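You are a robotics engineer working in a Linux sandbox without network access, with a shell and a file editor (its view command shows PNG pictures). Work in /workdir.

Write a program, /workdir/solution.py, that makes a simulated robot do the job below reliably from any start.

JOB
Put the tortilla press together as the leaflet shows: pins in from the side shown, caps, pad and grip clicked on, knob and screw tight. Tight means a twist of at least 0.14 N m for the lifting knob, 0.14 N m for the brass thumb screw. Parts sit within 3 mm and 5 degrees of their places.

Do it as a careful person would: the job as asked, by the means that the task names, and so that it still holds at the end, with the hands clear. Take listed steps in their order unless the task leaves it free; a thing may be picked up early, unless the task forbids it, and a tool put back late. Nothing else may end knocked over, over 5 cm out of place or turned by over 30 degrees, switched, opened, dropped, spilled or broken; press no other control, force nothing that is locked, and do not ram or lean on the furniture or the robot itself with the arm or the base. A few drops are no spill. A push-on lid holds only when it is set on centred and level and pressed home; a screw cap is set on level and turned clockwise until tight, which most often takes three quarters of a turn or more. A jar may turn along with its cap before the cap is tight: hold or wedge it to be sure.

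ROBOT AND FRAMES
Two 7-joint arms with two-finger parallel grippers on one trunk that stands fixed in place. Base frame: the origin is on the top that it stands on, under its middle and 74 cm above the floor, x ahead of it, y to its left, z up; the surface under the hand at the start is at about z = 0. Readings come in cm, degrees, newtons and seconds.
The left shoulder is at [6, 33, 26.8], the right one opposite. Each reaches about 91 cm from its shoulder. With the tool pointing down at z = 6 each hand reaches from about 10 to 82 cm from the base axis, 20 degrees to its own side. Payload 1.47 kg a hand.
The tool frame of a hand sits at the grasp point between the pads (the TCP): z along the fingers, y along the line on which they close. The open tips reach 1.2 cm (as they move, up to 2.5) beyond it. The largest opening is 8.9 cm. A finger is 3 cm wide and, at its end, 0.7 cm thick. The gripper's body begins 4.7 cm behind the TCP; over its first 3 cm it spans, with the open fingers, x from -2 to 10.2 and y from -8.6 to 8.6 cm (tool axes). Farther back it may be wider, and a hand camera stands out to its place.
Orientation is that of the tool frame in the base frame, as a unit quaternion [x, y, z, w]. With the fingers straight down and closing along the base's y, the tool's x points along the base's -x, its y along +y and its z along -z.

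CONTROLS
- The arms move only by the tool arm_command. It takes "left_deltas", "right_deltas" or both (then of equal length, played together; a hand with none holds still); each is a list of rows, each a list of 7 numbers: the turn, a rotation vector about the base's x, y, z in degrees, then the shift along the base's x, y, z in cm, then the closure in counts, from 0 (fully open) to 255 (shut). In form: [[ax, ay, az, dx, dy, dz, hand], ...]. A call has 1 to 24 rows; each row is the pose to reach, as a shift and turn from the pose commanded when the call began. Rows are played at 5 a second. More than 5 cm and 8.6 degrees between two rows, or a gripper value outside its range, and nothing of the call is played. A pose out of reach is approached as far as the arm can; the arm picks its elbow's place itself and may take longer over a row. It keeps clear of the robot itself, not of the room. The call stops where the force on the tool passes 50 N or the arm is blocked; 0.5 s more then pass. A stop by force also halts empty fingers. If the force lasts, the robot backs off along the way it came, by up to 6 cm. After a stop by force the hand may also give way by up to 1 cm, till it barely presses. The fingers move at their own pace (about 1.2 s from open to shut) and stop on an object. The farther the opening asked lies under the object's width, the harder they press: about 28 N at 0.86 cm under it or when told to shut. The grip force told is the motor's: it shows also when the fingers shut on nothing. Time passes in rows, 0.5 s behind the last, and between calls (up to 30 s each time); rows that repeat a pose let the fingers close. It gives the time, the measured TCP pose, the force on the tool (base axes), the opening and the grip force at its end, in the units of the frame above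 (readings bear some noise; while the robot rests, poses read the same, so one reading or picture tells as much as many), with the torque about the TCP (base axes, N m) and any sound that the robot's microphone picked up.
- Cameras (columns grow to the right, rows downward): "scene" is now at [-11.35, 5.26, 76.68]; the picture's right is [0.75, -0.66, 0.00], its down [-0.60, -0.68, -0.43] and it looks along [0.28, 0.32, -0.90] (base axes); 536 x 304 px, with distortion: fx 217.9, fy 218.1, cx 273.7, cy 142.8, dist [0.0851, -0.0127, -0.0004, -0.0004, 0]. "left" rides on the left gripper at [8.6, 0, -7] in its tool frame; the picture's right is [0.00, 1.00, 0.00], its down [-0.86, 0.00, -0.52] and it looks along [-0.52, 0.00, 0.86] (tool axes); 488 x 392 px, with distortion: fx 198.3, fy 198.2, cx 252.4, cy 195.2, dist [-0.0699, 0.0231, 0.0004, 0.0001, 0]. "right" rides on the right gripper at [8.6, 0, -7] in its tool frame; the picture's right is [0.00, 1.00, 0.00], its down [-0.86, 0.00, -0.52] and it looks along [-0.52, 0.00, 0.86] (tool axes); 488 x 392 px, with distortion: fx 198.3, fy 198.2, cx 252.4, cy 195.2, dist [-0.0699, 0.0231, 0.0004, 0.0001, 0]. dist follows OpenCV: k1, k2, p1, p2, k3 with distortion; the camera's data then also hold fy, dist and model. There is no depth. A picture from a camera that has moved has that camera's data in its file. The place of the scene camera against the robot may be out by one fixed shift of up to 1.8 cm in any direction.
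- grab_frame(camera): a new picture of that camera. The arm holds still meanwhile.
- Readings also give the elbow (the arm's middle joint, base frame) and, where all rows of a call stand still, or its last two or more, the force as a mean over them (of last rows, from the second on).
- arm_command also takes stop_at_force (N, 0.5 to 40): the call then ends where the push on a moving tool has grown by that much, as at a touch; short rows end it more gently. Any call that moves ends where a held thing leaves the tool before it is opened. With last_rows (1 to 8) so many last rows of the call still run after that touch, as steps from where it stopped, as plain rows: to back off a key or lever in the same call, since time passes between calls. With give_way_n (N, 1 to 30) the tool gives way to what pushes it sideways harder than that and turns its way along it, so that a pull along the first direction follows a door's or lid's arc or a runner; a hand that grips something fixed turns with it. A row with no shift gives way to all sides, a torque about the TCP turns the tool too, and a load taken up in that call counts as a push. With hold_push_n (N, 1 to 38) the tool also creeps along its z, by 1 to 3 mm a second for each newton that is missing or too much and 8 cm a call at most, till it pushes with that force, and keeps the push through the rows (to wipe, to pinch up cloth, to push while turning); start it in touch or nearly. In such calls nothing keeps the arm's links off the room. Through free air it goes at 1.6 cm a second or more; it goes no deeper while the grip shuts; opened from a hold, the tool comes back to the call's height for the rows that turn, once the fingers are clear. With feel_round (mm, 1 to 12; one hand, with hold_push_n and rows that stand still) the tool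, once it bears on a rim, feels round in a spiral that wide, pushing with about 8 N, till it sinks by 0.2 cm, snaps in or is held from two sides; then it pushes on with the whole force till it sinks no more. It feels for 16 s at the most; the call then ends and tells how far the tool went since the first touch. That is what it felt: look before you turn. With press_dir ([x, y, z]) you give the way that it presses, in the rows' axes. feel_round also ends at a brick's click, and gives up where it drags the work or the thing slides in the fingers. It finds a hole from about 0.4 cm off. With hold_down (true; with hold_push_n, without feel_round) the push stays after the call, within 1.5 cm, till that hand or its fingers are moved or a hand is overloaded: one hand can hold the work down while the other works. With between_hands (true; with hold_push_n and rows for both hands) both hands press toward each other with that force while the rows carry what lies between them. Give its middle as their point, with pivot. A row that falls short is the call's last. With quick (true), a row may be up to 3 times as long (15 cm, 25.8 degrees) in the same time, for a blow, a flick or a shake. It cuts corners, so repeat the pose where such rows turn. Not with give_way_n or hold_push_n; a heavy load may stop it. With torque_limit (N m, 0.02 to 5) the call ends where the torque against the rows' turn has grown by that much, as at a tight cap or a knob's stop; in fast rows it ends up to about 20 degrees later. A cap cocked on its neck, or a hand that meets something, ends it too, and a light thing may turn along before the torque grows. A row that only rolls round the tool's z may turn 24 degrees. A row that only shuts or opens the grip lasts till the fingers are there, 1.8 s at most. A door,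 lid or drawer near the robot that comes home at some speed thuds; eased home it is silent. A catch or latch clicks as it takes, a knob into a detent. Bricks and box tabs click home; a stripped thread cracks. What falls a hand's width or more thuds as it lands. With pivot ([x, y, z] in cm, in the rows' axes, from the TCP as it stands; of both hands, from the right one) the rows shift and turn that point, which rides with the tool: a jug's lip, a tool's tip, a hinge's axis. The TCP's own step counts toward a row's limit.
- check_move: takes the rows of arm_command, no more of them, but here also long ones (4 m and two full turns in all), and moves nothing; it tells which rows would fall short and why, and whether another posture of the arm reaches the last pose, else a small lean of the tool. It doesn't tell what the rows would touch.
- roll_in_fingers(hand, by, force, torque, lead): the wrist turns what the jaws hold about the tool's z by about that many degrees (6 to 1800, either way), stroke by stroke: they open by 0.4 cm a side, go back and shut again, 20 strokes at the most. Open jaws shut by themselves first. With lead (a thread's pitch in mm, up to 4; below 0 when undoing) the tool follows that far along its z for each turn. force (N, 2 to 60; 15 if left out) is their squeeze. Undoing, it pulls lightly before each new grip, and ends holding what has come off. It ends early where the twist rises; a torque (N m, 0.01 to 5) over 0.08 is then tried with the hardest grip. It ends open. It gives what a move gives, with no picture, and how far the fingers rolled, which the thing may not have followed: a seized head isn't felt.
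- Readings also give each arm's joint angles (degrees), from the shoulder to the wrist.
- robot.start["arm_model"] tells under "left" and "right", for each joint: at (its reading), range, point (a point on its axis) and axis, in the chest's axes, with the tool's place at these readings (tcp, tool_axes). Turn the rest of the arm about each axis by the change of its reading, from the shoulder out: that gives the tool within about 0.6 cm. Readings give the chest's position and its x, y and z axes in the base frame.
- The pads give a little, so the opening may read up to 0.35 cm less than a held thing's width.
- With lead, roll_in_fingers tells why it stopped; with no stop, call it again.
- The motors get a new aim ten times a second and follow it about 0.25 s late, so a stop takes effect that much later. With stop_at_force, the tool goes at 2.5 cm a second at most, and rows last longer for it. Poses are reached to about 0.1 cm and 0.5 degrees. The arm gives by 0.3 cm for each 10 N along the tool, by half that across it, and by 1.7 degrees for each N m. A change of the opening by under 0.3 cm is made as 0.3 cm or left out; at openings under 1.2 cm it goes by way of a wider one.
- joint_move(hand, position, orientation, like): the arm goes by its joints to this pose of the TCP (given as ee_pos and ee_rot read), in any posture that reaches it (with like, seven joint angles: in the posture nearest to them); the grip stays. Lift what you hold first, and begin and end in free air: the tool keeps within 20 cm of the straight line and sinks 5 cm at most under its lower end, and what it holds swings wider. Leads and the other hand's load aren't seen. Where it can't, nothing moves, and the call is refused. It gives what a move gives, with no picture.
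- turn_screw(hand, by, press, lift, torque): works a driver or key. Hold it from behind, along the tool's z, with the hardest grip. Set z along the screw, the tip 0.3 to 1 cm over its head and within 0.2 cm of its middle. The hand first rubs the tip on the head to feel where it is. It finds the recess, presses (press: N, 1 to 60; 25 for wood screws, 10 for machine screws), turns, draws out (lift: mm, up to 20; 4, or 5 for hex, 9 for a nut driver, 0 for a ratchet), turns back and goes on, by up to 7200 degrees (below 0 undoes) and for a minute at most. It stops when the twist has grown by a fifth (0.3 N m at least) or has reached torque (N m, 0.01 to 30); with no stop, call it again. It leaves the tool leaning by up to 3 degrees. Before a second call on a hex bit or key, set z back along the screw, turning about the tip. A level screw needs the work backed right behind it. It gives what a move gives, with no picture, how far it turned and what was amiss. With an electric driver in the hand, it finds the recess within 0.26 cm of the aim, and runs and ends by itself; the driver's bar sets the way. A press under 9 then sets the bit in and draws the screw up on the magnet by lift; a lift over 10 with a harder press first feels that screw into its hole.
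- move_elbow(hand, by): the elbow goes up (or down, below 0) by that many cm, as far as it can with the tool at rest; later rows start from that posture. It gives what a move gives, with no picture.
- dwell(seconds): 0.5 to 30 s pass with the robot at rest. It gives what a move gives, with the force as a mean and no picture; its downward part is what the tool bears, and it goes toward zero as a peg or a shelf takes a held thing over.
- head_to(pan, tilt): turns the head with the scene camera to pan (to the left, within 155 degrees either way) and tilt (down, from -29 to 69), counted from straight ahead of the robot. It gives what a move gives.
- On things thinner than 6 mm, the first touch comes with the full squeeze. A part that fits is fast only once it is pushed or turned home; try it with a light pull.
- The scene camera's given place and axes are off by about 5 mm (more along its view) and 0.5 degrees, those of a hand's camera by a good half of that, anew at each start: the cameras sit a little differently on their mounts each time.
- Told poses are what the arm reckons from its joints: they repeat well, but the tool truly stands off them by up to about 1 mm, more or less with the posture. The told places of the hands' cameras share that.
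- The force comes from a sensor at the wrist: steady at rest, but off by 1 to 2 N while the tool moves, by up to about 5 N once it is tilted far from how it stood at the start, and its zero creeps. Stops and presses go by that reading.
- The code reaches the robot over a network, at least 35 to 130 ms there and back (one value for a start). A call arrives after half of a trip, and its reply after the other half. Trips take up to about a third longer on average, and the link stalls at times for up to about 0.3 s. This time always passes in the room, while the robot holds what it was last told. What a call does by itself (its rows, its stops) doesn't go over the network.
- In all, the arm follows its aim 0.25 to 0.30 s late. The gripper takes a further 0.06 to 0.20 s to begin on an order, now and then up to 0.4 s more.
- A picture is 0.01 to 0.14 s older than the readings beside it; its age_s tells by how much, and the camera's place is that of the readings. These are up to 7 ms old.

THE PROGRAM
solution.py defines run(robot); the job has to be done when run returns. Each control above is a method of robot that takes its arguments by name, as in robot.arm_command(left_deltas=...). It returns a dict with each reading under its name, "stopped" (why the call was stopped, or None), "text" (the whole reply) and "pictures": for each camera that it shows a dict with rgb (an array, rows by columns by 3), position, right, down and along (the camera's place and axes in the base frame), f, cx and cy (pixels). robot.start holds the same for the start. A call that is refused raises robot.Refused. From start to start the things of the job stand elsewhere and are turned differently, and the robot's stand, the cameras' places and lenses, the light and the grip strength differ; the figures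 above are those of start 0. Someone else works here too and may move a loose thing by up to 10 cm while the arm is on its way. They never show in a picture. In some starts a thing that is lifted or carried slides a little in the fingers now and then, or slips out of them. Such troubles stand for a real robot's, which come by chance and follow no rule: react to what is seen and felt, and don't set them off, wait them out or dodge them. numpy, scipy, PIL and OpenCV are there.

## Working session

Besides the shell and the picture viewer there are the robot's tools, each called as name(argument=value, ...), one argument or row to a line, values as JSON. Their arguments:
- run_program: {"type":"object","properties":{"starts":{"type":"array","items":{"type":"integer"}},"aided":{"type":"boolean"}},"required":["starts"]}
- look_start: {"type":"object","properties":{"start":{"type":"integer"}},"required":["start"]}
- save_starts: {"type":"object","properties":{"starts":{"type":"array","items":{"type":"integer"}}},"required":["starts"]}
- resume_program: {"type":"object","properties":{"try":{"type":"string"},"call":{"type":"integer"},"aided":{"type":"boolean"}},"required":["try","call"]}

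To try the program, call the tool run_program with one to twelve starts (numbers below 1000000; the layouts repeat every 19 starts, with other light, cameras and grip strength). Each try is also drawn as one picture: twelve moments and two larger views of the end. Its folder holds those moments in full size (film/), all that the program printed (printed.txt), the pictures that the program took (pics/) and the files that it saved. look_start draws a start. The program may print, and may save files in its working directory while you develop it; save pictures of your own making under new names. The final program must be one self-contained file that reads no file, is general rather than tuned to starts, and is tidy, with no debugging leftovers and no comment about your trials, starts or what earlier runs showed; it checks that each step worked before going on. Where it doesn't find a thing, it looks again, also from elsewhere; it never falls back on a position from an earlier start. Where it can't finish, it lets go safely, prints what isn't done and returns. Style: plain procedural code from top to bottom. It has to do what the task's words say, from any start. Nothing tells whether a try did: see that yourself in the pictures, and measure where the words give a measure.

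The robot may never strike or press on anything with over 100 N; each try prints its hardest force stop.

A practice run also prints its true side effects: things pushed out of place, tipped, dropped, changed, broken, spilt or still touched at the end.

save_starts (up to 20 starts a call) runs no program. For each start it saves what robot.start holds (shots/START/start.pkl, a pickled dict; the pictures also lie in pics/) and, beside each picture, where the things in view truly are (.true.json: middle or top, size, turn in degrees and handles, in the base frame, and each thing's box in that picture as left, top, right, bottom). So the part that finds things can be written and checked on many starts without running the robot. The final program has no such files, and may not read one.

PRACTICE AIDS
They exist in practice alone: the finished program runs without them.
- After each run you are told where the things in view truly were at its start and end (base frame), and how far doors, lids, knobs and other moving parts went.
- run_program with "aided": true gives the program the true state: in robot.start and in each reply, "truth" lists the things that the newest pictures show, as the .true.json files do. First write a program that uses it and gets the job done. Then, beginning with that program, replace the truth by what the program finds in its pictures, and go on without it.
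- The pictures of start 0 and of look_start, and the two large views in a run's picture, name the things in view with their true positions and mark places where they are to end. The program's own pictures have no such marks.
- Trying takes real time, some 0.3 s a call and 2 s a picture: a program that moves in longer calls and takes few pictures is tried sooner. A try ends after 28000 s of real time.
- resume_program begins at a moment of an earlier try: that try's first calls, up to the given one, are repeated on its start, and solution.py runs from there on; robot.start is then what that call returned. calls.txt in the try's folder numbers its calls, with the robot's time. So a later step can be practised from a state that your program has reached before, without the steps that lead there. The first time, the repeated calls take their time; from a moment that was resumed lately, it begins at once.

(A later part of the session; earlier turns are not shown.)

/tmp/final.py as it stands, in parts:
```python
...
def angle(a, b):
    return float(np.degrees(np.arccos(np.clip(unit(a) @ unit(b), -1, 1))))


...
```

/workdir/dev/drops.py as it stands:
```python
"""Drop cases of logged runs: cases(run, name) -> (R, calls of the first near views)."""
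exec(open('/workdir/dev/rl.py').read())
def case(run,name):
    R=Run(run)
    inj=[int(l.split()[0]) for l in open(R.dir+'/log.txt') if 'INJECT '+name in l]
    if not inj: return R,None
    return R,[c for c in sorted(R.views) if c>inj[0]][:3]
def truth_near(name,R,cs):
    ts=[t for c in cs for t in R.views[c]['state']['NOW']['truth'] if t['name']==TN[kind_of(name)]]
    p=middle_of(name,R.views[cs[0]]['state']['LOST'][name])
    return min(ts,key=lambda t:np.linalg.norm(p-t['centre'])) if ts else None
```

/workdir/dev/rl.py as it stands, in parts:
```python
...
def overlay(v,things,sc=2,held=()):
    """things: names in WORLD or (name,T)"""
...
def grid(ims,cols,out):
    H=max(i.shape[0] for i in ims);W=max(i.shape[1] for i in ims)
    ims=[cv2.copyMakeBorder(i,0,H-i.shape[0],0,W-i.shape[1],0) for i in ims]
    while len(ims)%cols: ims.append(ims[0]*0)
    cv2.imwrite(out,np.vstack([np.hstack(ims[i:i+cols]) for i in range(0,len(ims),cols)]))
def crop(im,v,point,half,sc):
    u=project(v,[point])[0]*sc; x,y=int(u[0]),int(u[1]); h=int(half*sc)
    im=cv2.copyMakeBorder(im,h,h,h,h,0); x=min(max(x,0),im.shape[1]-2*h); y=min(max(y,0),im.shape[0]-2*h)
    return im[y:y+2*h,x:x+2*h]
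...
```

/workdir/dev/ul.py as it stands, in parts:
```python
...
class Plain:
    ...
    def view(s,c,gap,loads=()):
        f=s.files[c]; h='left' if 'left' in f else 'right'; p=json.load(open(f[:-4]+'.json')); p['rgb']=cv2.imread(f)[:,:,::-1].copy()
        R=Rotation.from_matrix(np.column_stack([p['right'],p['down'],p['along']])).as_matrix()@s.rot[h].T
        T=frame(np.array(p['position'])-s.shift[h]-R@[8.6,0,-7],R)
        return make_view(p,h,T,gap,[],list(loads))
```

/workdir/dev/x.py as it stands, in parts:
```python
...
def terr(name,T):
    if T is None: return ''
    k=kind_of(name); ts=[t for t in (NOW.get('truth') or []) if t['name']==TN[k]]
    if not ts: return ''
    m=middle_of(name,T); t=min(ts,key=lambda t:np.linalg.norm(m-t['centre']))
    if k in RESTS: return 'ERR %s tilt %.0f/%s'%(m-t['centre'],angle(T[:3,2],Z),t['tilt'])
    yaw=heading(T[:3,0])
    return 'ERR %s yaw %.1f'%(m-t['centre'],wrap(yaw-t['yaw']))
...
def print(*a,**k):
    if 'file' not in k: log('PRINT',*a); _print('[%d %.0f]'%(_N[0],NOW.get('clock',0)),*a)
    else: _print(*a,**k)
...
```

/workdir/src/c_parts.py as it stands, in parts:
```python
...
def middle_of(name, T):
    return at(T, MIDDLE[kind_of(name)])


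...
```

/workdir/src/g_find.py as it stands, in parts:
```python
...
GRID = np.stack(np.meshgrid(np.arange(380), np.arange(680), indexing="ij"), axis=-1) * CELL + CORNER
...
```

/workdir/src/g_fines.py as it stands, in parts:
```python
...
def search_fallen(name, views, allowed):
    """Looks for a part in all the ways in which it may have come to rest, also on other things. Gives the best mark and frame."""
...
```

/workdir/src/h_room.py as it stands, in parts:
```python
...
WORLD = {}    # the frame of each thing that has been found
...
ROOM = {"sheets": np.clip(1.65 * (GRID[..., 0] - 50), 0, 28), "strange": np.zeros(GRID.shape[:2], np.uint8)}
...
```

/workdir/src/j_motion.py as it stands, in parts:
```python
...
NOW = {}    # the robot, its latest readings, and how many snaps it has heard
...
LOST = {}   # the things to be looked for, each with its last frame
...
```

```bash
cd /workdir && cat src/a_head.py src/c_parts.py src/d_fit.py src/e_fit.py src/h_room.py
```

```text
"""Assembles the tortilla press in the order of its leaflet. Lengths are in cm, angles in degrees."""
import itertools

import cv2
import numpy as np
from scipy.spatial.transform import Rotation

X, Y, Z = np.eye(3)
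inverse = np.linalg.inv


# ---------------------------------------------------------------- geometry

def unit(v):
    v = np.asarray(v, float)
    return v / (np.linalg.norm(v, axis=-1, keepdims=True) + 1e-12)


def turn(axis, degrees):
    return Rotation.from_rotvec(unit(axis) * np.radians(degrees)).as_matrix()


def frame(position=(0, 0, 0), axes=np.eye(3)):
    T = np.eye(4)
    T[:3, :3], T[:3, 3] = axes, position
    return T


def flat(x, y, yaw, z=0.0):
    return frame((x, y, z), turn(Z, yaw))


def shifted(T, vector):
    return frame(vector) @ T


def at(T, points):
    return np.asarray(points, float) @ T[:3, :3].T + T[:3, 3]


def nudge(step):
    """The frame of a small shift (cm) and turn (radians)."""
    return frame(step[:3], Rotation.from_rotvec(step[3:]).as_matrix())


def heading(v):
    return float(np.degrees(np.arctan2(v[1], v[0])))


def wrap(degrees):
    return (degrees + 180.0) % 360.0 - 180.0


def angle(a, b):
    return float(np.degrees(np.arccos(np.clip(unit(a) @ unit(b), -1, 1))))


def rotation_between(A, B):
    return np.degrees(Rotation.from_matrix(B[:3, :3] @ A[:3, :3].T).as_rotvec())


def axes_about(z, x=None):
    """Axes with the given z, and x as near to the given one as it can be."""
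    z = unit(z)
    x = np.eye(3)[np.argmin(abs(z))] if x is None else np.asarray(x, float)
    x = unit(x - z * (x @ z))
    return np.column_stack([x, np.cross(z, x), z])


# ---------------------------------------------------------------- the parts
# The press has its origin under the middle of the base; y points to the plate's hinge, x to the liner's tab.
# Round parts have their origin at the end that goes on first, and z pointing away from it.

HINGE_Y, HINGE_Z, LUG_X = 9.6, 3.6, 2.9
BOARD_TOP = 0.8
OPEN_GAP = 8.9


def base_shape():
    part = [upright(0, 0, 0.5, 2.15, 7.8, ends=(True, False)), ring((0, 0, 2.56), Z, 7.8, 14, 346),
            ring((0, 0, 2.56), Z, 7.13, 14, 346)]
    for end in (-1, 1):
        top, half = (3.33, LUG_X) if end > 0 else (3.44, 2.73)
        part += [block(-LUG_X, LUG_X, *sorted((end * 7.0, end * 11.4)), 0.5, 2.4, edges=False),
                 block(-LUG_X, LUG_X, *sorted((end * 10.85, end * 11.4)), 2.3, 3.33, edges=False),
                 line((-half, end * 11.4, top), (half, end * 11.4, top)),
                 line((-half, end * 10.85, top), (half, end * 10.85, top)),
                 line((-LUG_X, end * 11.4, 0.5), (LUG_X, end * 11.4, 0.5))]
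        for side in (-1, 1):
            inner, outer, y = side * 1.89, side * 2.89, end * HINGE_Y
            part += [line((side * half, end * 11.4, top), (side * half, end * 10.85, top)),
                     line((outer, end * 11.4, 0.5), (outer, end * 11.4, 3.33)),
                     line((outer, end * 7.3, 0.5), (outer, end * 11.4, 0.5)),
                     line((outer, end * 7.3, 2.4), (outer, end * 8.4, 2.4)),
                     line((outer, end * 8.4, 2.4), (inner, end * 8.4, 2.4)),
                     rod((inner, y, HINGE_Z), (outer, y, HINGE_Z), 1.18, ends=(False, False)),
                     block(inner, outer, y - 1.18, y + 1.18, 2.3, HINGE_Z, edges=False)]
            for x in (inner, outer):
                part += [ring((x, y, HINGE_Z), X, 1.18, 0, 180), ring((x, y, HINGE_Z), X, 0.44),
                         line((x, end * 8.42, 2.4), (x, end * 8.42, HINGE_Z))]
    return part


def board_shape():
    part = [block(-10.5, 10.5, -14, 14, 0, BOARD_TOP), block(-8.4, -6.7, 6.2, 7.2, BOARD_TOP, 5.2, edges=False),
            upright(6.4, 10.8, BOARD_TOP, 2.05, 0.9, ends=(False, True))]
    part += [block(x - 0.3, x + 0.3, y - 0.7, y + 0.7, BOARD_TOP, 2.1, edges=False) for x in (-0.55, 3.8) for y in (-11.42, -6.42)]
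    part += [block(8.5, 8.95, y - 0.1, y + 0.1, BOARD_TOP, 1.8, edges=False) for y in (-12.42, -10.42, -7.42, -5.42)]
    return part + [block(x - 0.1, x + 0.1, y - 0.3, y + 0.3, BOARD_TOP, 1.8, edges=False) for x in (-2.15, 0.45) for y in (3.1, 8.4)]


def barrel(y, z):
    return [rod((-1.8, y, z), (1.8, y, z), 1.19), ring((-1.8, y, z), X, 0.43), ring((1.8, y, z), X, 0.43)]


def bore(z, radius):
    return ring((0, 0, z), Z, radius)


SHAPES = {
    "base": base_shape(),
    "liner": [upright(0, 0, 0, 0.35, 7.0, ends=(False, False)), ring((0, 0, 0.35), Z, 7.0, 13.5, 346.5),
              line((6.85, 1.6, 0.35), (8.6, 1.6, 0.35)), line((6.85, -1.6, 0.35), (8.6, -1.6, 0.35)),
              block(6.85, 8.62, -1.6, 1.6, 0, 0.33, edges=False), block(8.62, 9.98, -1.6, 1.6, 0, 2.4)],
    "plate": [upright(0, 0, 0, 0.58, 7.8, ends=(False, True)), block(-0.55, 0.55, -5.45, 7.4, 0.55, 2.07),
              upright(0, 0, 0.58, 2.16, 1.2), upright(0, 0, 2.16, 3.05, 0.37),
              upright(-5, -2.2, 0.58, 1.12, 0.79), upright(-5, -2.2, 1.12, 2.26, 0.24),
              upright(5, -2.2, 0.58, 1.85, 0.9), ring((5, -2.2, 1.85), Z, 0.3),
              block(-1.8, 1.8, 7.0, 9.2, 0.2, 1.28)] + barrel(HINGE_Y, 1.1),
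    "lever": [prism([(2.37, 2.62), (12.5, 2.62), (12.5, 3.87), (1.13, 3.87)], -0.68, 0.68),
              prism([(-0.45, 0.8), (1.03, 0.8), (2.37, 2.62), (1.13, 3.87)], -0.68, 0.68),
              rod((0, 12.5, 3.25), (0, 19.36, 3.25), 0.59, ends=(False, False)),
              rod((0, 19.36, 3.25), (0, 19.65, 3.25), 0.59, 0.4, ends=(False, True))] + barrel(0, 0),
    "pin": [upright(0, 0, 0, 0.35, 0.14, 0.28, ends=(True, False)), upright(0, 0, 0.35, 7.3, 0.28, ends=(False, False)),
            upright(0, 0, 7.3, 9.1, 0.78)],
    "cap": [upright(0, 0, 0, 1.78, 0.79), bore(0, 0.36)],
    "grip": [upright(0, 0, 0, 7.5, 1.09), upright(0, 0, 7.5, 7.8, 1.09, 0.82, ends=(False, True)), bore(0, 0.73)],
    "pad": [upright(0, 0, 0, 1.27, 1.2), upright(0, 0, 1.27, 1.4, 1.2, 1.05, ends=(False, False)), bore(0, 0.45)],
    "knob": [upright(0, 0, 0, 1.6, 0.78), upright(0, 0, 1.6, 2.6, 1.39),
             upright(0, 0, 2.6, 2.9, 1.39, 1.1, ends=(False, True)), bore(0, 0.3)],
    "screw": [upright(0, 0, 0, 1.0, 0.27), upright(0, 0, 1.0, 1.5, 0.6), upright(0, 0, 1.5, 2.62, 1.25)],
    "board": board_shape(),
}
PLAIN = {**SHAPES, "pin": [upright(0, 0, 7.3, 9.1, 0.62)]}   # what shows its own colour: the rest of a pin mirrors the table
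CORNERS = {kind: np.vstack([piece["corners"] for piece in part if "corners" in piece]) for kind, part in SHAPES.items()}
MIDDLE = {kind: (points.min(axis=0) + points.max(axis=0)) / 2 for kind, points in CORNERS.items()}
COLOUR = {"base": "red", "board": "brown", "liner": "white", "plate": "metal", "lever": "metal", "pin": "metal",
          "cap": "blue", "grip": "dark", "pad": "white", "knob": "dark", "screw": "gold"}
BULK = {**MIDDLE, "knob": 2.0 * Z, "screw": 1.95 * Z}   # the middle of what shows most
FACE = {"cap": 0.6, "pad": 0.8}   # the radius at which an end face shows round the hole
# The parts that look much the same either way round, each with the frame that swaps its ends.
END_FOR_END = {kind: frame(2 * MIDDLE[kind], turn(X, 180)) for kind in ("cap", "grip")}
# The tilts of the axis at which a round part can lie at rest, and some at which it may lean on something.
RESTS = {"pin": (85.5,), "cap": (90, 0, 180), "grip": (90,), "pad": (0, 180, 90), "knob": (0, 180, 90, 69),
         "screw": (0, 180, 90, 57)}
LEANS = {"pin": (68, 103), "grip": (68, 112), "knob": (160,), "screw": (160,)}

# Each part's place in the press: the part that bears it, and its frame there.
SEATS = {
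    "liner": ("base", frame((0, 0, 2.2))),
    "plate": ("base", frame((0, 0, 2.55))),
    "back pin": ("base", frame((4.3, HINGE_Y, HINGE_Z), axes_about(-X, Z))),
    "back cap": ("base", frame((3.05, HINGE_Y, HINGE_Z), axes_about(X, Z))),
    "pad": ("plate", frame((0, 0, 2.16))),
    "knob": ("plate", frame((-5, -2.2, 1.12))),
    "screw": ("plate", frame((5, -2.2, 0.85))),
    "lever": ("base", frame((0, -HINGE_Y, HINGE_Z))),
    "front pin": ("base", frame((4.3, -HINGE_Y, HINGE_Z), axes_about(-X, Z))),
    "front cap": ("base", frame((3.05, -HINGE_Y, HINGE_Z), axes_about(X, Z))),
    "grip": ("lever", frame((0, 12.45, 3.25), axes_about(Y, Z))),
}
# The cradles of the parts board.
CRADLES = {
    "lever": frame((-7.55, -10.5, 2.0)),
    "grip": frame((-0.85, 1.8, 1.9), axes_about(Y, Z)),
    "back pin": frame((6.35, -6.42, 2.1), axes_about(-X, Z)),
    "front pin": frame((6.35, -11.42, 2.1), axes_about(-X, Z)),
    "back cap": frame((7.95, -6.42, 1.6), axes_about(X, Z)),
    "front cap": frame((7.95, -11.42, 1.6), axes_about(X, Z)),
}


def kind_of(name):
    return name.split()[-1]


def shape_of(name):
    return SHAPES[kind_of(name)]


def middle_of(name, T):
    return at(T, MIDDLE[kind_of(name)])


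def resting(name, middle, yaw, tilt=0.0, floor=0.0):
    """The frame of a part that lies on a floor with its middle over a point."""
    kind = kind_of(name)
    R = turn(Z, yaw) @ turn(Y, tilt) @ turn(X, -11.2 if kind == "lever" and not tilt else 0)
    lowest = 0.0 if kind == "base" else (CORNERS[kind] @ R[2]).min()
    return frame((*(np.asarray(middle)[:2] - (R @ MIDDLE[kind])[:2]), floor - lowest), R)


def rest_of(name, T):
    return min(RESTS.get(kind_of(name), (0,)), key=lambda tilt: abs(tilt - angle(T[:3, 2], Z)))


def tip_reach(opening):
    """How far the finger tips reach beyond the tool's origin."""
    return np.sqrt(5.5 ** 2 - (3.55 - (OPEN_GAP - opening) / 2) ** 2) - 3.0


def finger_shapes(opening):
    """The pads, with their edges, and the rest of the gripper as far as it hides things."""
    tip, part = tip_reach(opening), []
    for side in (-1, 1):
        y = side * opening / 2
        part += [block(-1.5, 1.5, *sorted((y, y + side * 0.72)), tip - 3.7, tip),
                 block(-1.2, 1.2, *sorted((y + side * 0.3, y + side * 1.4)), tip - 5.0, tip - 1.6, edges=False),
                 block(-1.8, 1.8, *sorted((y + side * 0.1, y + side * 2.2)), -5.0, tip - 3.4, edges=False),
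                 block(-1.8, 1.8, *sorted((y + side * 0.5, y + side * 5.0)), -7.0, -2.9, edges=False)]
    return part + [block(-2.3, 2.3, -5.5, 5.5, -8, -4.5, edges=False)]


# ---------------------------------------------------------------- cameras

MOUNT = {}   # each hand camera's frame in its tool's axes


def make_view(picture, camera, tool_frame, opening, robot_parts, loads):
    told = Rotation.from_matrix(np.column_stack([picture["right"], picture["down"], picture["along"]])).as_matrix()
    MOUNT.setdefault(camera, inverse(tool_frame) @ frame(picture["position"], told))
    return {"camera": camera, "tool": tool_frame, "gap": opening, "hand": (finger_shapes(opening), tool_frame),
            "rgb": picture["rgb"], "soft": cv2.GaussianBlur(picture["rgb"].astype(np.float32), (0, 0), 0.7),
            "focal": np.array([picture["f"], picture.get("fy", picture["f"])]),
            "centre": np.array([picture["cx"], picture["cy"]]),
            "dist": np.array(picture.get("dist", np.zeros(5)), float), "robot": robot_parts, "loads": loads}


def eye_of(view):
    return view["tool"] @ MOUNT[view["camera"]]


def pixels(view, local):
    """Where points that are given in the camera's axes show in its picture."""
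    k1, k2, p1, p2, k3 = view["dist"]
    depth = np.maximum(local[..., 2], 0.05)
    x, y = np.clip(local[..., 0] / depth, -2, 2), np.clip(local[..., 1] / depth, -2, 2)
    r = x * x + y * y
    radial = 1 + r * (k1 + r * (k2 + r * k3))
    bent = np.stack([x * radial + 2 * p1 * x * y + p2 * (r + 2 * x * x),
                     y * radial + 2 * p2 * x * y + p1 * (r + 2 * y * y)], axis=-1)
    return view["centre"] + view["focal"] * bent


def project(view, points):
    return pixels(view, at(inverse(eye_of(view)), points))


def sample(image, uv):
    uv = np.asarray(uv, np.float32)
    rows = uv.reshape(-1, uv.shape[-2], 2)
    values = cv2.remap(image, rows, None, cv2.INTER_LINEAR, borderMode=cv2.BORDER_REPLICATE)
    return values.reshape(uv.shape[:-1] + image.shape[2:])


def in_picture(view, uv, margin=3):
    height, width = view["rgb"].shape[:2]
    return (uv[..., 0] > margin) & (uv[..., 0] < width - 1 - margin) & (uv[..., 1] > margin) & (uv[..., 1] < height - 1 - margin)


def edge_offsets(view, uv, normals, reach):
    """Offset along each normal to the likeliest colour edge within reach (pixels), and that edge's strength."""
    steps = np.arange(-reach - 1.5, reach + 1.51, 0.5)
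    across = uv[:, None] + steps[:, None] * normals[:, None]
    along = (normals[:, ::-1] * [1, -1])[:, None]
    profile = sum(sample(view["soft"], across + k * along) for k in (-1.0, 0.0, 1.0)) / 3
    level = (profile[:, 2:] + profile[:, :-2]).mean(axis=2) / 2
    slope = np.linalg.norm(profile[:, 2:] - profile[:, :-2], axis=2) / np.sqrt(level + 25) * 10
    before, middle, after = slope[:, :-2], slope[:, 1:-1], slope[:, 2:]
    where = steps[2:-2] + 0.25 * (after - before) / np.maximum(2 * middle - before - after, 1e-6)
    worth = np.minimum(middle, 30) * np.exp(-1.5 * (where / (reach + 0.5)) ** 2) * ((middle >= before) & (middle > after))
    rows, best = np.arange(len(uv)), worth.argmax(axis=1)
    found = worth[rows, best] > 0
    return np.where(found, where[rows, best], 0.0), np.where(found, middle[rows, best], 0.0)


# ---------------------------------------------------------------- fitting shapes to pictures

# How freely a fit may shift (cm) and turn (radians) a part, along and about the axes of its pivot.
ON_FLOOR = np.array([1.0, 1.0, 0.03, 0.003, 0.003, 0.2])
ANYHOW = np.array([1.0, 1.0, 0.6, 0.2, 0.2, 0.2])
AS_TAKEN = np.array([0.1, 0.03, 0.005, 0.001, 0.001, 0.005])
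SLID = np.array([0.05, 0.03, 0.3, 0.001, 0.004, 0.005])
IN_PLACE = np.array([0.4, 0.4, 0.08, 0.003, 0.003, 0.015])
ON_AXIS = np.array([0.08, 0.08, 0.4, 0.02, 0.02, 0.001])
HINGED = np.array([0.12, 0.12, 0.06, 0.005, 0.005, 0.03])
# How far (pixels) the rounds of a fit look for edges.
WIDE, NARROW = (8, 6, 4, 3, 2, 1.5), (4, 3, 2, 1.5)
# Fresh starts for a fit that may have caught the wrong edges.
NEARBY = [flat(*start) for start in ((0, 0, 0), (0.7, 0, 0), (-0.7, 0, 0), (0, 0.7, 0), (0, -0.7, 0), (0, 0, 4), (0, 0, -4))]


def seen_edges(view, part, T, others=()):
    """The edge points of a part at T that a view shows: in the part's axes, in pixels, and their normals there."""
    eye = eye_of(view)
    local = inverse(eye) @ T
    origin = at(inverse(T), eye[:3, 3])
    points, along = edges_from(part, origin)
    keep = in_picture(view, pixels(view, at(local, points))) & (at(local, points)[:, 2] > 2)
    points, along = points[keep], along[keep]
    for other, place in [(part, T), view["hand"], *others]:
        keep = ~hidden_by(other, at(inverse(place), eye[:3, 3]), at(inverse(place) @ T, points))
        points, along = points[keep], along[keep]
    uv = pixels(view, at(local, points))
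    direction = pixels(view, at(local, points + 0.01 * along)) - uv
    return points, uv, unit(direction)[:, ::-1] * [1, -1]


def slopes(view, local, points, uv, normals):
    """How the points move along their normals for each small shift and turn of their frame."""
    moved = [pixels(view, at(local @ nudge(step), points)) for step in np.eye(6) * 1e-4]
    return np.column_stack([np.sum((m - uv) * normals, axis=1) for m in moved]) / 1e-4


def edge_weights(offsets, strengths, reach):
    return np.clip((strengths - 2.5) / 10, 0, 1) / (1 + (offsets / (0.3 * reach)) ** 2)


def fit(part, T, views, freedom, pivot, reaches, others=(), held=False):
    """Moves a part's frame till its edges lie on those of the pictures. Gives the frame and the share that do.

    For a held part, the frame and the pivot are given in the tool's axes."""
    total, share = np.zeros(6), 0.0
    for reach in reaches:
        H, g, met = np.diag(1 / freedom ** 2), -total / freedom ** 2, []
        for view in views:
            carrier = view["tool"] if held else np.eye(4)
            points, uv, normals = seen_edges(view, part, carrier @ T, [*others, *([] if held else view["loads"])])
            if len(points) < 6:
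                continue
            offsets, strengths = edge_offsets(view, uv, normals, reach)
            J = slopes(view, inverse(eye_of(view)) @ carrier @ pivot, at(inverse(pivot) @ T, points), uv, normals)
            weights = edge_weights(offsets, strengths, reach) * 0.5
            H, g = H + J.T @ (J * weights[:, None]), g + J.T @ (weights * offsets)
            met.append((abs(offsets) < 1.1) & (strengths > 4))
        if not met:
            return T, 0.0
        step = np.linalg.solve(H, g)
        T, total, share = pivot @ nudge(step) @ inverse(pivot) @ T, total + step, float(np.concatenate(met).mean())
    return T, share


def finger_edges(opening):
    """Points and directions of those edges of the fingers that stand out against the room."""
    tip, y, edges = tip_reach(opening) - 0.208, opening / 2 + 0.018, []
    ends = [((-1.2, y, tip + 0.096), (1.2, y, tip + 0.096)), ((-1.514, y, tip - 3.3), (-1.514, y, tip - 0.4)),
            ((1.5, y + 0.3, tip), (1.5, y + 0.6, tip)), ((1.5, y + 0.679, tip - 1.3), (1.5, y + 0.679, tip - 0.2))]
    if opening < 6:
        ends += [((1.2, y + 1.182, tip - 3.0), (1.2, y + 1.182, tip - 2.1)),
                 ((1.2, y + 0.95, tip - 1.461), (1.2, y + 1.1, tip - 1.461))]
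    for mirror in ([1, 1, 1], [1, -1, 1]):
        edges += [line(np.multiply(a, mirror), np.multiply(b, mirror)) for a, b in ends]
    return joined(edges)


def fit_mount(views):
    """How a camera truly sits on its hand, from the hand's own fingers. Gives its frame and the share of edges met."""
    told = MOUNT[views[0]["camera"]]
    spread, best = np.array([0.25, 0.25, 0.3, 0.004, 0.004, 0.004]), (told, 0.0)
    for start in itertools.product((0, -0.4, 0.4, -0.8, 0.8), repeat=3):
        error = np.r_[start, 0, 0, 0]
        for reach in (*WIDE, 1.5):
            H, g, met = np.diag(1 / spread ** 2), -error / spread ** 2, []
            for view in views:
                local, edges = inverse(told @ nudge(error)), finger_edges(view["gap"])
                points = at(local, edges["points"])
                uv = pixels(view, points)
                normals = unit(pixels(view, at(local, edges["points"] + 0.01 * edges["along"])) - uv)[:, ::-1] * [1, -1]
                offsets, strengths = edge_offsets(view, uv, normals, reach)
                J, weights = -slopes(view, np.eye(4), points, uv, normals), 2 * edge_weights(offsets, strengths, reach)
                H, g = H + J.T @ (J * weights[:, None]), g + J.T @ (weights * offsets)
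                met.append(np.exp(-(offsets / 0.7) ** 2) * (strengths > 4))
            error = error + np.linalg.solve(H, g)
        best = max(best, (told @ nudge(error), np.concatenate(met).mean()), key=lambda result: result[1])
    return best


# ---------------------------------------------------------------- what stands where

WORLD = {}    # the frame of each thing that has been found
BEARER = {}   # what a thing is cradled by or fitted to
DONE = set()  # the parts that are home and checked
ROOM = {"sheets": np.clip(1.65 * (GRID[..., 0] - 50), 0, 28), "strange": np.zeros(GRID.shape[:2], np.uint8)}


def put(name, T):
    """Notes a thing's frame; what it bears goes along with it."""
    if name in ("base", "board"):
        T = flat(T[0, 3], T[1, 3], heading(T[:3, 0]))
    for other, bearer in BEARER.items():
        if bearer == name and name in WORLD:
            put(other, T @ inverse(WORLD[name]) @ WORLD[other])
    WORLD[name] = T


def seat_of(name):
    bearer, place = SEATS[name]
    return WORLD[bearer] @ place


def family(name):
    """The names of all that a thing bears."""
    return [member for other, bearer in BEARER.items() if bearer == name for member in [other] + family(other)]


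def borne_by(name, T, but=()):
    """The shapes and frames of what a thing bears, were it at T."""
    return [(shape_of(other), T @ inverse(WORLD[name]) @ WORLD[other]) for other in family(name) if other not in but]


def neighbours(name, T, but=()):
    """The shapes and frames of what may hide a thing, were it at T."""
    return borne_by(name, T, but) + [(shape_of(other), place) for other, place in all_but(name, *family(name)).items()
                                     if np.linalg.norm(middle_of(other, place) - middle_of(name, T)) < 22]


def heights(things):
    """A map of how high some named frames' parts stand."""
    top = np.zeros(GRID.shape[:2], np.float32)
    pieces = [at(T, piece["corners"]) for name, T in things.items() for piece in shape_of(name) if "corners" in piece]
    for corners in sorted(pieces, key=lambda corners: corners[:, 2].max()):
        fill_hull(top, (corners[:, :2] - CORNER)[:, ::-1] / CELL, corners[:, 2].max())
    return top


def all_but(*names):
    return {name: T for name, T in WORLD.items() if name not in names}


def footprint(things, margin):
    return grown((heights(things) > 0).astype(np.uint8), int(margin / CELL)) > 0


def within(name, things, margin):
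    """Whether a part comes as near as a margin to some things, seen from above."""
    return bool((footprint({name: WORLD[name]}, margin) & footprint(things, 0)).any())


def map_room(views):
    """Maps the bare table, the things that are not the job's, and the leaflets that lean at the back."""
    (wood, grey), seen = from_above(views, ("wood", "metal"), 0.0)
    known = footprint(WORLD, 2.0)
    strange = cv2.morphologyEx(((wood < 0.3) & ~known).astype(np.uint8), cv2.MORPH_OPEN, np.ones((5, 5), np.uint8))
    depth, first = GRID[..., 0], int((47 - CORNER[0]) / CELL)
    paper = ((strange > 0) & (grey > 0.3)).astype(np.uint8)
    paper |= grown(paper, 6) & known & ~footprint(WORLD, 0.5)
    foot = 47 + CELL * ((paper > 0) | (seen == 0) | (depth > 70))[first:].argmax(axis=0)
    foot = cv2.erode(cv2.medianBlur(foot[None].astype(np.float32), 5), np.ones((1, 9), np.uint8))
    sheets = np.where(depth > foot, np.minimum(1.65 * (depth - foot) + 1.0, 28), 0).astype(np.float32)
    bare = cv2.morphologyEx(((strange == 0) & (seen > 0) & (sheets == 0)).astype(np.uint8), cv2.MORPH_OPEN, np.ones((9, 9), np.uint8))
    patches = cv2.connectedComponents(bare, connectivity=4)[1]
    ROOM.update(sheets=sheets, strange=strange * (sheets == 0) * (seen > 0), bare=patches == np.bincount(patches[bare > 0]).argmax())


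def obstacles(*without):
    """Maps of heights: exact, with a narrow margin and with a wide one; and a map of the strange things."""
    exact = np.maximum(heights(all_but(*without)), ROOM["sheets"])
    return exact, grown(exact, 1), grown(exact, 5), grown(ROOM["strange"].astype(np.float32), 1)


def box_points(x, y, z, spacing):
    """Points on the faces of a box, and of its mirror image in y."""
    sides = [np.linspace(a, b, int(np.ceil((b - a) / spacing)) + 1) for a, b in (x, y, z)]
    points = np.stack(np.meshgrid(*sides), axis=-1).reshape(-1, 3)
    points = points[((points == [x[0], y[0], z[0]]) | (points == [x[1], y[1], z[1]])).any(axis=1)]
    return np.unique(np.vstack([points, points * [1, -1, 1]]).round(3), axis=0)


def finger_points(opening):
    tip, y = tip_reach(opening), opening / 2
    return np.vstack([box_points((-1.35, 1.35), (y + 0.15, y + 0.55), (tip - 0.7, tip), 0.7),
                      box_points((-1.35, 1.35), (y + 1.05, y + 1.05), (tip - 3.5, tip - 1.65), 1.0)])


def body_points(opening):
    return np.vstack([box_points((-0.8, 0.8), (opening / 2 + 1.5, opening / 2 + 2), (-3.0, -2.0), 2),
                      box_points((-0.8, 0.8), (4.0, 4.2 + opening / 2), (-6.0, -4.5), 2),
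                      box_points((-2.2, 2.2), (-5, 5), (-4.7, -4.7), 2.5), box_points((-3.7, 3.7), (-5, 5), (-26, -11), 5),
                      box_points((7.2, 10.3), (-1.4, 1.4), (-9, -6), 3.1), box_points((-6, -6), (-1.8, 1.8), (-15, -9.6), 3)])


def spread(tools, points):
    return (points.astype(np.float32) @ tools[:, :3, :3].transpose(0, 2, 1).astype(np.float32)) + tools[:, None, :3, 3].astype(np.float32)


def headroom(points, top):
    """For each set of points, the least height over a map."""
    return (points[..., 2] - top[cells(points)]).min(axis=-1)


def room_from_robot(hand, points):
    """For each set of points, the least distance left to the trunk and to the arms' pedestals."""
    def away(centre):
        return np.linalg.norm(points[..., :2] - centre[:2], axis=-1)
    height = points[..., 2]
    pedestal = np.where((height > 3.3) & (height < 9), 7.6, 6.5)
    own, other = (away(SHOULDER[arm] + 1.2 * X) for arm in (hand, OTHER[hand]))
    return np.min([away(np.zeros(2)) - 5.2, own - pedestal, other - np.where(height > 15, 11.0, pedestal)], axis=0).min(axis=-1)
```

```bash
cd /workdir && cat dev/rl.py dev/x.py && ls runs 2>/dev/null | tail -30; ls
```

```text
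"""Offline access to the views of a logged run: R=Run('026_start1'); v=R.view(191) restores the state and gives the view."""
import pickle,glob,sys,time,copy,os
for f in sorted(glob.glob('/workdir/src/[a-y]_*.py')): exec(open(f).read())
np.set_printoptions(precision=2, suppress=True, linewidth=200)
TN={'base':'press base','board':'parts board','liner':'press liner','plate':'top plate','pad':'lever pad','knob':'lifting knob','screw':'brass thumb screw','lever':'press lever','grip':'lever grip','pin':'hinge pin','cap':'pin cap'}
def ps(T): return '%s x%.1f z%s'%(T[:3,3],heading(T[:3,0]),np.round(T[:3,2],3))
def terr(name,T):
    if T is None: return ''
    k=kind_of(name); ts=[t for t in (NOW.get('truth') or []) if t['name']==TN[k]]
    if not ts: return ''
    m=middle_of(name,T); t=min(ts,key=lambda t:np.linalg.norm(m-t['centre']))
    if k in RESTS: return 'ERR %s tilt %.0f/%s'%(m-t['centre'],angle(T[:3,2],Z),t['tilt'])
    return 'ERR %s yaw %.1f'%(m-t['centre'],wrap(heading(T[:3,0])-t['yaw']))
def restore(st):
    st=copy.deepcopy(st)
    for T in st['WORLD'].values(): T[:3,:3]=Rotation.from_matrix(T[:3,:3]).as_matrix()
    for k,v in st.items():
        g=globals()[k]
        if isinstance(g,list): g[:]=v
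        else: g.clear(); g.update(v)
class Run:
    def __init__(s,name):
        s.dir='/workdir/runs/'+name; d=pickle.load(open(s.dir+'/log.pkl','rb'))
        s.views={v['call']:v for v in d['views']}; s.files=dict(zip(s.views,sorted((f for f in glob.glob(s.dir+'/pics/*.png') if not os.path.basename(f).startswith('000')),key=lambda f:int(os.path.basename(f).split('_')[0])))); s.states=d['states']
        s.room={k:(v.astype(np.float32) if v.dtype.kind=='f' else v) for k,v in d['ROOM'].items()}; ROOM.update(s.room)
        s.mount=None; m={}
        for h in HANDS:
            cs=[c for c in sorted(s.views) if s.views[c]['camera']==h][:3]
            if len(cs)==3:
                v0=s.views[cs[0]]; MOUNT[h]=inverse(v0['tool'])@v0['told']; m[h]=fit_mount([s.view(c,False) for c in cs])[0]
        s.mount=m; MOUNT.update(m)
    def state(s,call):
        ROOM.update(s.room); restore([st for st in s.states if st[0]<=call][-1][2]); MOUNT.update(s.mount)
    def view(s,call,state=True):
        m=s.views[call]; st=m['state']
        if state: ROOM.update(s.room); restore(st); MOUNT.update(s.mount)
        rgb=cv2.imread(s.files[call])[:,:,::-1].copy()
        L=st['LOAD']; loads=[(shape_of(L['name']),m['tool']@L['frame'])] if L else []
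        pic=dict(rgb=rgb,position=m['told'][:3,3],right=m['told'][:3,0],down=m['told'][:3,1],along=m['told'][:3,2],f=m['focal'][0],fy=m['focal'][1],cx=m['centre'][0],cy=m['centre'][1],dist=m['dist'])
        return make_view(pic,m['camera'],m['tool'],m['gap'],robot_shapes(m['joints'],m['camera']),loads)
def overlay(v,things,sc=2,held=()):
    """things: names in WORLD or (name,T)"""
    im=cv2.resize(v['rgb'][:,:,::-1],None,fx=sc,fy=sc,interpolation=cv2.INTER_CUBIC)
    for th in things:
        n,T=(th,WORLD[th]) if isinstance(th,str) else th
        isload=LOAD and LOAD['name']==n
        p,uv,nr=seen_edges(v,shape_of(n),T,[] if isload else (neighbours(n,T) if n in WORLD else [])+v['loads'])
        if len(p)<2: continue
        off,st=edge_offsets(v,uv,nr,1.5); ok=(abs(off)<1.1)&(st>4)
        for u,o in zip(uv,ok): cv2.circle(im,tuple(int(round(x*16)) for x in (u+.5)*sc-.5),12,(0,255,0) if o else (255,0,255),-1,cv2.LINE_AA,4)
    return im
def grid(ims,cols,out):
    H=max(i.shape[0] for i in ims);W=max(i.shape[1] for i in ims)
    ims=[cv2.copyMakeBorder(i,0,H-i.shape[0],0,W-i.shape[1],0) for i in ims]
    while len(ims)%cols: ims.append(ims[0]*0)
    cv2.imwrite(out,np.vstack([np.hstack(ims[i:i+cols]) for i in range(0,len(ims),cols)]))
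def crop(im,v,point,half,sc):
    u=project(v,[point])[0]*sc; x,y=int(u[0]),int(u[1]); h=int(half*sc)
    im=cv2.copyMakeBorder(im,h,h,h,h,0); x=min(max(x,0),im.shape[1]-2*h); y=min(max(y,0),im.shape[0]-2*h)
    return im[y:y+2*h,x:x+2*h]
def checks(R):
    """(part name, view calls) of each check_bearer in the log"""
    out=[];cur=[];name=None;skip=False
    for l in open(R.dir+'/log.txt'):
        w=l.split()
        if len(w)<4 or not w[0].isdigit(): continue
        if w[2]=='==': name=' '.join(w[4:]); cur=[]; skip=False
        elif w[2] in ('find','fetch'): skip=True
        elif w[2]=='look': cur.append(int(w[0]))
        elif w[2]=='closed': cur=[]
        elif w[2:4]==['refit','base'] and not skip and cur: out.append((name,list(cur),w[4]=='True'))
    return out
def true_frame(name):
    t=[t for t in NOW.get('truth') or [] if t['name']==TN[kind_of(name)]]
    if not t: return None
    T=flat(0,0,t[0]['yaw']); T[:2,3]=np.array(t[0]['centre'][:2])-at(T,MIDDLE[name])[:2]; return T


# ======================================================== development logger
import pickle, time, traceback, copy
np.set_printoptions(precision=2, suppress=True, linewidth=200)
TN={'base':'press base','board':'parts board','liner':'press liner','plate':'top plate','pad':'lever pad','knob':'lifting knob','screw':'brass thumb screw','lever':'press lever','grip':'lever grip','pin':'hinge pin','cap':'pin cap'}
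_LOG=open('log.txt','w'); _N=[0]; _VIEWS=[]; _STATES=[]; _DEPTH=[0]
def log(*a):
    print('%4d %6.1f'%(_N[0],NOW.get('clock',0)),'  '*_DEPTH[0]+' '.join(str(x) for x in a),file=_LOG,flush=True)
def ps(T): return '%s x%.1f z%s'%(T[:3,3],heading(T[:3,0]),np.round(T[:3,2],3))
def terr(name,T):
    if T is None: return ''
    k=kind_of(name); ts=[t for t in (NOW.get('truth') or []) if t['name']==TN[k]]
    if not ts: return ''
    m=middle_of(name,T); t=min(ts,key=lambda t:np.linalg.norm(m-t['centre']))
    if k in RESTS: return 'ERR %s tilt %.0f/%s'%(m-t['centre'],angle(T[:3,2],Z),t['tilt'])
    yaw=heading(T[:3,0])
    return 'ERR %s yaw %.1f'%(m-t['centre'],wrap(yaw-t['yaw']))
_STD=('clock','left_','right_','chest','head pan','stops so far','hardest press','left joints allow','right joints allow','stopped','truth'); _HARD=['']
class _Spy:
    def __init__(s,r): s._r=r; s.start=r.start; s.Refused=r.Refused
    def __getattr__(s,n):
        f=getattr(s._r,n)
        def g(**k):
            _N[0]+=1
            try: r=f(**k)
            except s._r.Refused as e:
                log('REFUSED',n,str(e)[:200]); raise
            if n=='grab_frame':
                if 'truth' in r: NOW['truth']=r['truth']
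                return r
            h=k.get('hand') or ('left' if 'left_deltas' in k else 'right')
            ex=[l for l in r['text'].split('\n') if l and not l.startswith(_STD)]
            for l in r['text'].split('\n'):
                if l.startswith('hardest press') and l!=_HARD[0]: _HARD[0]=l; print(l)
                elif 'leant' in l: print(l)
            F=np.array(r[h+'_force'])
            if r['stopped'] or ex or np.linalg.norm(F)>4 or n!='arm_command':
                log('.',n[:5],h[0],r[h+'_ee_pos'],'F',F,'gap',r[h+'_finger_gap'],(r['stopped'] or '')[:70],ex or '','t=%.1f'%r['clock'])
            return r
        return g
def _wrap(fn,before=None,after=None,indent=False):
    f=globals()[fn]
    def g(*a,**k):
        if before: log(before(*a,**k))
        _DEPTH[0]+=indent; t0=time.process_time()
        try: r=f(*a,**k)
        finally: _DEPTH[0]-=indent
        if after:
            s=after(r,*a,**k)
            if s: log(s+(' cpu %.1f'%(time.process_time()-t0) if time.process_time()-t0>1 else ''))
        return r
    globals()[fn]=g
def _state(): return copy.deepcopy(dict(WORLD=WORLD,BEARER=BEARER,MOUNT=MOUNT,LOAD=LOAD,LOST=LOST,DONE=DONE,FAILED=FAILED,BUSY=BUSY,CLOSURE=CLOSURE,INSPECTED=INSPECTED,LAID=LAID,WOOD=WOOD,NOW={k:v for k,v in NOW.items() if k not in ('robot','pictures','arm_model')}))
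def _looked(v,hand):
    _VIEWS.append(dict(call=_N[0],camera=hand,told=v['tool']@MOUNT[hand],focal=v['focal'],centre=v['centre'],dist=v['dist'],tool=v['tool'],gap=v['gap'],joints={h:joints_of(h) for h in HANDS},state=_state()))
    return 'look %s %s'%(hand,ps(tool(hand)))
def _work(name):
    _STATES.append((_N[0],name,_state())); return '== work_on '+name
def _way(w): return w and '%s cost %.1f start-tool %s goal-tool %s'%(w['hand'],w['cost'],ps(w['start']@w['grasp']),ps(w['goal']@w['grasp']))
_wrap('look',after=_looked)
_wrap('work_on',before=_work,indent=True)
_wrap('fit_mount',after=lambda r,v:'mount %s share %.2f'%(r[0][:3,3]-[8.6,0,-7],r[1]))
_wrap('search',after=lambda r,n,*a:'search %s mark %.2f %s %s'%(n,r[0],r[1] is not None and ps(r[1]),terr(n,r[1])))
_wrap('way_to_seat',after=lambda r,n,s:_DEPTH[0]<=2 and 'way_to_seat %s'%_way(r))
_wrap('way_by_table',after=lambda r,n,s:'way_by_table %s'%_way(r),indent=True)
_wrap('roomier_places',after=lambda r,*a:'roomier %s from %s cramp %.1f'%(len(r[0]) and '%s %.1f'%(ps(r[0][0]),r[1][0]),ps(WORLD['base']),cramping(WORLD['base'][None])[0]))
_wrap('way_to_shove',after=lambda r,n,*a:'way_to_shove %s %s'%(n,r and '%s %.1f %s -> %s'%(r['hand'],r['cost'],ps(r['start']),r['end'][:3,3])))
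_wrap('push',after=lambda r,h,g,l,*a:'push left %.2f lim %s at %s'%(r,l,tool(h)[:3,3]))
_wrap('travel',after=lambda r,h,g:'travelled %s %s q%s'%(h,ps(tool(h)),joints_of(h).round(0)))
_wrap('out_of_seat',after=lambda r,n,*a:'out_of_seat %s %.2f'%(n,r))
_wrap('close_at',after=lambda r,h,g,n:'closed on %s gap %.2f at %s'%(n,gap(h),ps(tool(h))))
_wrap('let_go',after=lambda r,h,o:'let go')
_LAST={}
_fit=fit
def fit(name,T,views,*a,**k):
    r=_fit(name,T,views,*a,**k); _LAST.setdefault('shares',[]).append(r[1]); return r
_judged=judged
def judged(*a,**k):
    r=_judged(*a,**k); _LAST.setdefault('marks',[]).append(r[0]); return r
def _clear(f):
    def g(*a,**k):
        _LAST.clear(); return f(*a,**k)
    return g
for _n in ('refit','check_loose','check_load'): globals()[_n]=_clear(globals()[_n])
_wrap('refit',after=lambda r,n,v,*a,**k:'refit %s %s share %.2f col %.2f %s %s'%(n,r,max(_LAST['shares']),colour_match(n,WORLD[n],v),ps(WORLD[n]),terr(n,WORLD[n])))
_wrap('check_loose',after=lambda r,n,v:'loose %s mark %.2f %s %s'%(n,max(_LAST['marks']),ps(WORLD[n]),terr(n,WORLD[n])))
_wrap('check_load',after=lambda r,v:'load share %.2f n%d moved %s turned %s %s'%(max(_LAST['shares']),len(_LAST['shares']),middle_of(LOAD['name'],LOAD['frame'])-middle_of(LOAD['name'],LOAD['taken']),rotation_between(LOAD['taken'],LOAD['frame']).round(1),terr(LOAD['name'],load_frame()))+' TAKEN '+terr(LOAD['name'],tool(LOAD['hand'])@LOAD['taken'])+' s0 %.2f'%_LAST['shares'][0])
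_wrap('lose',before=lambda n,w:'LOSE %s %s marks %s'%(n,w,np.round(max(_LAST.get('marks',[0])),2)))
for _n in ('find','fetch','deliver','set_down','make_room','clear_away'): _wrap(_n,before=lambda *a,_n=_n:_n+' '+' '.join(map(str,a)),indent=True)
_print=print
def print(*a,**k):
    if 'file' not in k: log('PRINT',*a); _print('[%d %.0f]'%(_N[0],NOW.get('clock',0)),*a)
    else: _print(*a,**k)
_run=run
def run(robot):
    try: _run(_Spy(robot))
    except Exception:
        print(traceback.format_exc()[-1200:])
    finally:
        pickle.dump(dict(views=_VIEWS,states=_STATES,ROOM={k:(v.astype(np.float16) if v.dtype.kind=='f' else v) for k,v in ROOM.items()}),open('log.pkl','wb'))
        print('cpu %.0f'%time.process_time())
061_start130
061_start131
061_start132
061_start133
061_start136
061_start137
062_start0
062_start1
062_start10
062_start11
062_start2
062_start3
062_start4
062_start5
062_start6
062_start7
062_start8
062_start9
063_start12
063_start13
063_start14
063_start15
063_start16
063_start17
063_start18
063_start19
063_start20
063_start21
063_start23
063_start25
all_true.txt
dev
old
pics
runs
shots
solution.py
src
start0
v
```

```bash
cd /workdir && OMP_NUM_THREADS=1 python3 dev/t_fall.py pin plate lever liner 2>&1 | cut -c1-170
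```

```text
3 15 back pin best 0.48 sc 1.30 sh 0.72 col 0.82 ERR [-0.02  0.04 -0.07] tilt 113/64 | wrong 0.40 sh 0.29 d 20.0 cpu 3
3 23 back pin best 0.33 sc 0.79 sh 0.62 col -0.01 ERR [ 1.48  0.85 -0.06] tilt 96/101 | wrong 0.33 sh 0.62 d 1.7 cpu 4
3 25 back pin best 0.41 sc 1.01 sh 0.27 col -0.00 ERR [-24.28  22.91  -0.89] tilt 85/94 | wrong 0.41 sh 0.27 d 33.4 cpu 3
3 15 pad best 0.58 sc 1.45 sh 0.88 col 0.39 ERR [ 0.03  0.09 -0.  ] tilt 6/6 | wrong 0.28 sh 0.61 d 12.9 cpu 3
3 12 plate best 0.20 sc 0.43 sh 0.27 col 0.76 ERR [ 2.57  1.57 -0.2 ] yaw 171.7 | wrong 0.20 sh 0.27 d 3.0 cpu 4
3 13 plate best 0.40 sc 1.03 sh 0.49 col 0.63 ERR [-0.05 -0.03 -0.47] yaw 3.3 | wrong 0.21 sh 0.36 d 2.6 cpu 5
3 14 plate best 0.49 sc 1.20 sh 0.61 col 0.74 ERR [-0.07  0.08 -0.17] yaw 0.9 | wrong 0.20 sh 0.35 d 1.5 cpu 4
3 15 plate best 0.46 sc 1.20 sh 0.60 col 0.57 ERR [-0.01 -0.05 -0.56] yaw 1.0 | wrong 0.27 sh 0.40 d 1.7 cpu 4
3 16 plate best 0.38 sc 0.94 sh 0.52 col 0.68 ERR [ 0.13 -0.2  -0.76] yaw 1.8 | wrong 0.21 sh 0.42 d 1.4 cpu 4
3 17 plate best 0.48 sc 1.26 sh 0.77 col 0.72 ERR [-0.01  0.03  0.03] yaw 0.1 | wrong 0.23 sh 0.33 d 2.6 cpu 4
3 18 plate best 0.60 sc 1.55 sh 0.89 col 0.97 ERR [ 0.02 -0.1   0.03] yaw 0.2 | wrong 0.29 sh 0.49 d 3.0 cpu 4
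3 19 plate best 0.46 sc 1.12 sh 0.73 col 0.76 ERR [ 0.04  0.09 -0.22] yaw 2.3 | wrong 0.22 sh 0.46 d 1.3 cpu 4
3 20 plate best 0.44 sc 1.02 sh 0.84 col 0.88 ERR [ 0.03 -0.12 -0.15] yaw 0.2 | wrong 0.15 sh 0.41 d 1.4 cpu 5
3 21 plate best 0.22 sc 0.58 sh 0.46 col 0.56 ERR [-0.47 -0.14 -0.7 ] yaw -3.9 | wrong 0.16 sh 0.44 d 1.4 cpu 4
3 23 plate best 0.52 sc 1.12 sh 0.87 col 0.93 ERR [-0.04 -0.1  -0.02] yaw 0.2 | wrong 0.26 sh 0.54 d 2.7 cpu 4
3 25 plate best 0.56 sc 1.12 sh 0.82 col 0.96 ERR [ 0.03  0.06 -0.1 ] yaw -0.4 | wrong 0.28 sh 0.46 d 2.8 cpu 4
2 0 lever best 0.19 sc 0.56 sh 0.56 col 0.27 ERR [-0.13  1.23 -1.71] yaw 6.6 | wrong 0.19 sh 0.56 d 2.1 cpu 7
2 2 lever best 0.51 sc 1.03 sh 0.82 col 0.66 ERR [ 0.01 -0.02 -0.  ] yaw -0.4 | wrong 0.33 sh 0.64 d 1.3 cpu 7
2 3 lever best 0.18 sc 0.59 sh 0.47 col 0.23 ERR [-0.46  1.24 -1.71] yaw 4.5 | wrong 0.18 sh 0.47 d 2.2 cpu 7
2 4 lever best 0.34 sc 0.72 sh 0.69 col 0.57 ERR [0.42 0.35 0.11] yaw -0.5 | wrong 0.26 sh 0.47 d 2.3 cpu 7
2 8 lever best 0.28 sc 0.69 sh 0.60 col 0.47 ERR [-0.45  1.61 -2.28] yaw 9.6 | wrong 0.28 sh 0.60 d 2.8 cpu 7
2 9 lever best 0.45 sc 0.76 sh 0.84 col 0.69 ERR [-0.04 -0.02 -0.09] yaw -2.6 | wrong 0.14 sh 0.36 d 25.1 cpu 7
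3 12 liner best 0.70 sc 1.75 sh 0.96 col 0.99 ERR [-0.02 -0.1  -0.03] yaw -0.2 | wrong 0.44 sh 0.68 d 1.9 cpu 3
3 13 liner best 0.69 sc 1.41 sh 0.94 col 0.97 ERR [ 0.07  0.01 -0.02] yaw -0.8 | wrong 0.41 sh 0.63 d 2.3 cpu 3
3 14 liner best 0.67 sc 1.33 sh 0.95 col 0.98 ERR [ 0.02 -0.02  0.04] yaw 0.2 | wrong 0.42 sh 0.69 d 1.8 cpu 3
3 15 liner best 0.65 sc 1.45 sh 0.95 col 0.98 ERR [-0.03  0.03 -0.04] yaw 0.2 | wrong 0.45 sh 0.66 d 2.9 cpu 3
3 16 liner best 0.68 sc 1.65 sh 0.96 col 0.98 ERR [-0.04  0.01  0.07] yaw -0.2 | wrong 0.47 sh 0.67 d 2.2 cpu 3
3 17 liner best 0.52 sc 1.52 sh 0.95 col 0.98 ERR [0.02 0.04 0.09] yaw -0.5 | wrong 0.31 sh 0.55 d 1.4 cpu 3
3 18 liner best 0.69 sc 1.31 sh 0.94 col 0.97 ERR [-0.06  0.02  0.02] yaw 0.5 | wrong 0.45 sh 0.66 d 2.0 cpu 3
3 19 liner best 0.70 sc 1.66 sh 0.98 col 0.98 ERR [-0.01  0.16 -0.08] yaw 0.1 | wrong 0.46 sh 0.63 d 2.7 cpu 3
3 20 liner best 0.67 sc 1.05 sh 0.92 col 0.95 ERR [-0.02 -0.11 -0.1 ] yaw 0.2 | wrong 0.41 sh 0.59 d 2.1 cpu 3
3 21 liner best 0.72 sc 1.41 sh 0.91 col 0.97 ERR [-0.11  0.01  0.23] yaw -0.1 | wrong 0.52 sh 0.68 d 2.5 cpu 3
3 23 liner best 0.67 sc 1.26 sh 0.91 col 0.97 ERR [-0.04 -0.1   0.02] yaw 0.5 | wrong 0.41 sh 0.63 d 1.7 cpu 3
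3 25 liner best 0.58 sc 1.24 sh 0.90 col 0.98 ERR [ 0.03  0.05 -0.01] yaw -1.2 | wrong 0.36 sh 0.69 d 2.5 cpu 3
```

```bash
cd /workdir && cat > dev/t_fv.py <<'E'
exec(open('/workdir/dev/drops.py').read())
ims=[]
for a in sys.argv[2:]:
    run,name=a.split(':')
    R,cs=case(run,name); t=truth_near(name,R,cs); vs=[R.view(c) for c in cs]; NOW['truth']=[t]
    near=middle_of(name,LOST[name]); allowed=(GRID[...,0]>-5)&(ROOM['sheets']<8)&(np.linalg.norm(GRID-near[:2],axis=-1)<20)
    f=search_fallen(name,vs,allowed); T=f[0][1] if isinstance(f,list) else f[1]
    print(a,t, terr(name,T), 'tilt',angle(T[:3,2],Z))
    for v in vs: ims.append(crop(overlay(v,[(name,T)]+[n for n in WORLD if n in ('base','liner')],2),v,t['centre'],int(sys.argv[1]),2))
grid(ims,3,'v/a.png')
E
python3 dev/t_fv.py 115 063_start12:plate 063_start16:plate 063_start21:plate | cut -c1-330
```

```text
063_start12:plate {'name': 'top plate', 'centre': [14.6, 77.3, 4.2], 'size': [15.6, 18.6, 3.1], 'yaw': 138.0, 'tilt': 22, 'foot_top_z': [-0.7, 9.1]} ERR [ 2.57  1.57 -0.2 ] yaw 171.7 tilt 18.444585816305583
063_start16:plate {'name': 'top plate', 'centre': [32.7, 40.0, 3.1], 'size': [15.6, 18.6, 3.1], 'yaw': -94.0, 'tilt': 13, 'foot_top_z': [-0.5, 6.7]} ERR [ 0.13 -0.2  -0.76] yaw 1.8 tilt 9.768251396540947
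063_start21:plate {'name': 'top plate', 'centre': [31.5, 51.9, 3.2], 'size': [15.6, 18.6, 3.1], 'yaw': 123.0, 'tilt': 13, 'foot_top_z': [-0.8, 7.1]} ERR [-0.47 -0.14 -0.7 ] yaw -3.9 tilt 12.040663685377414
```

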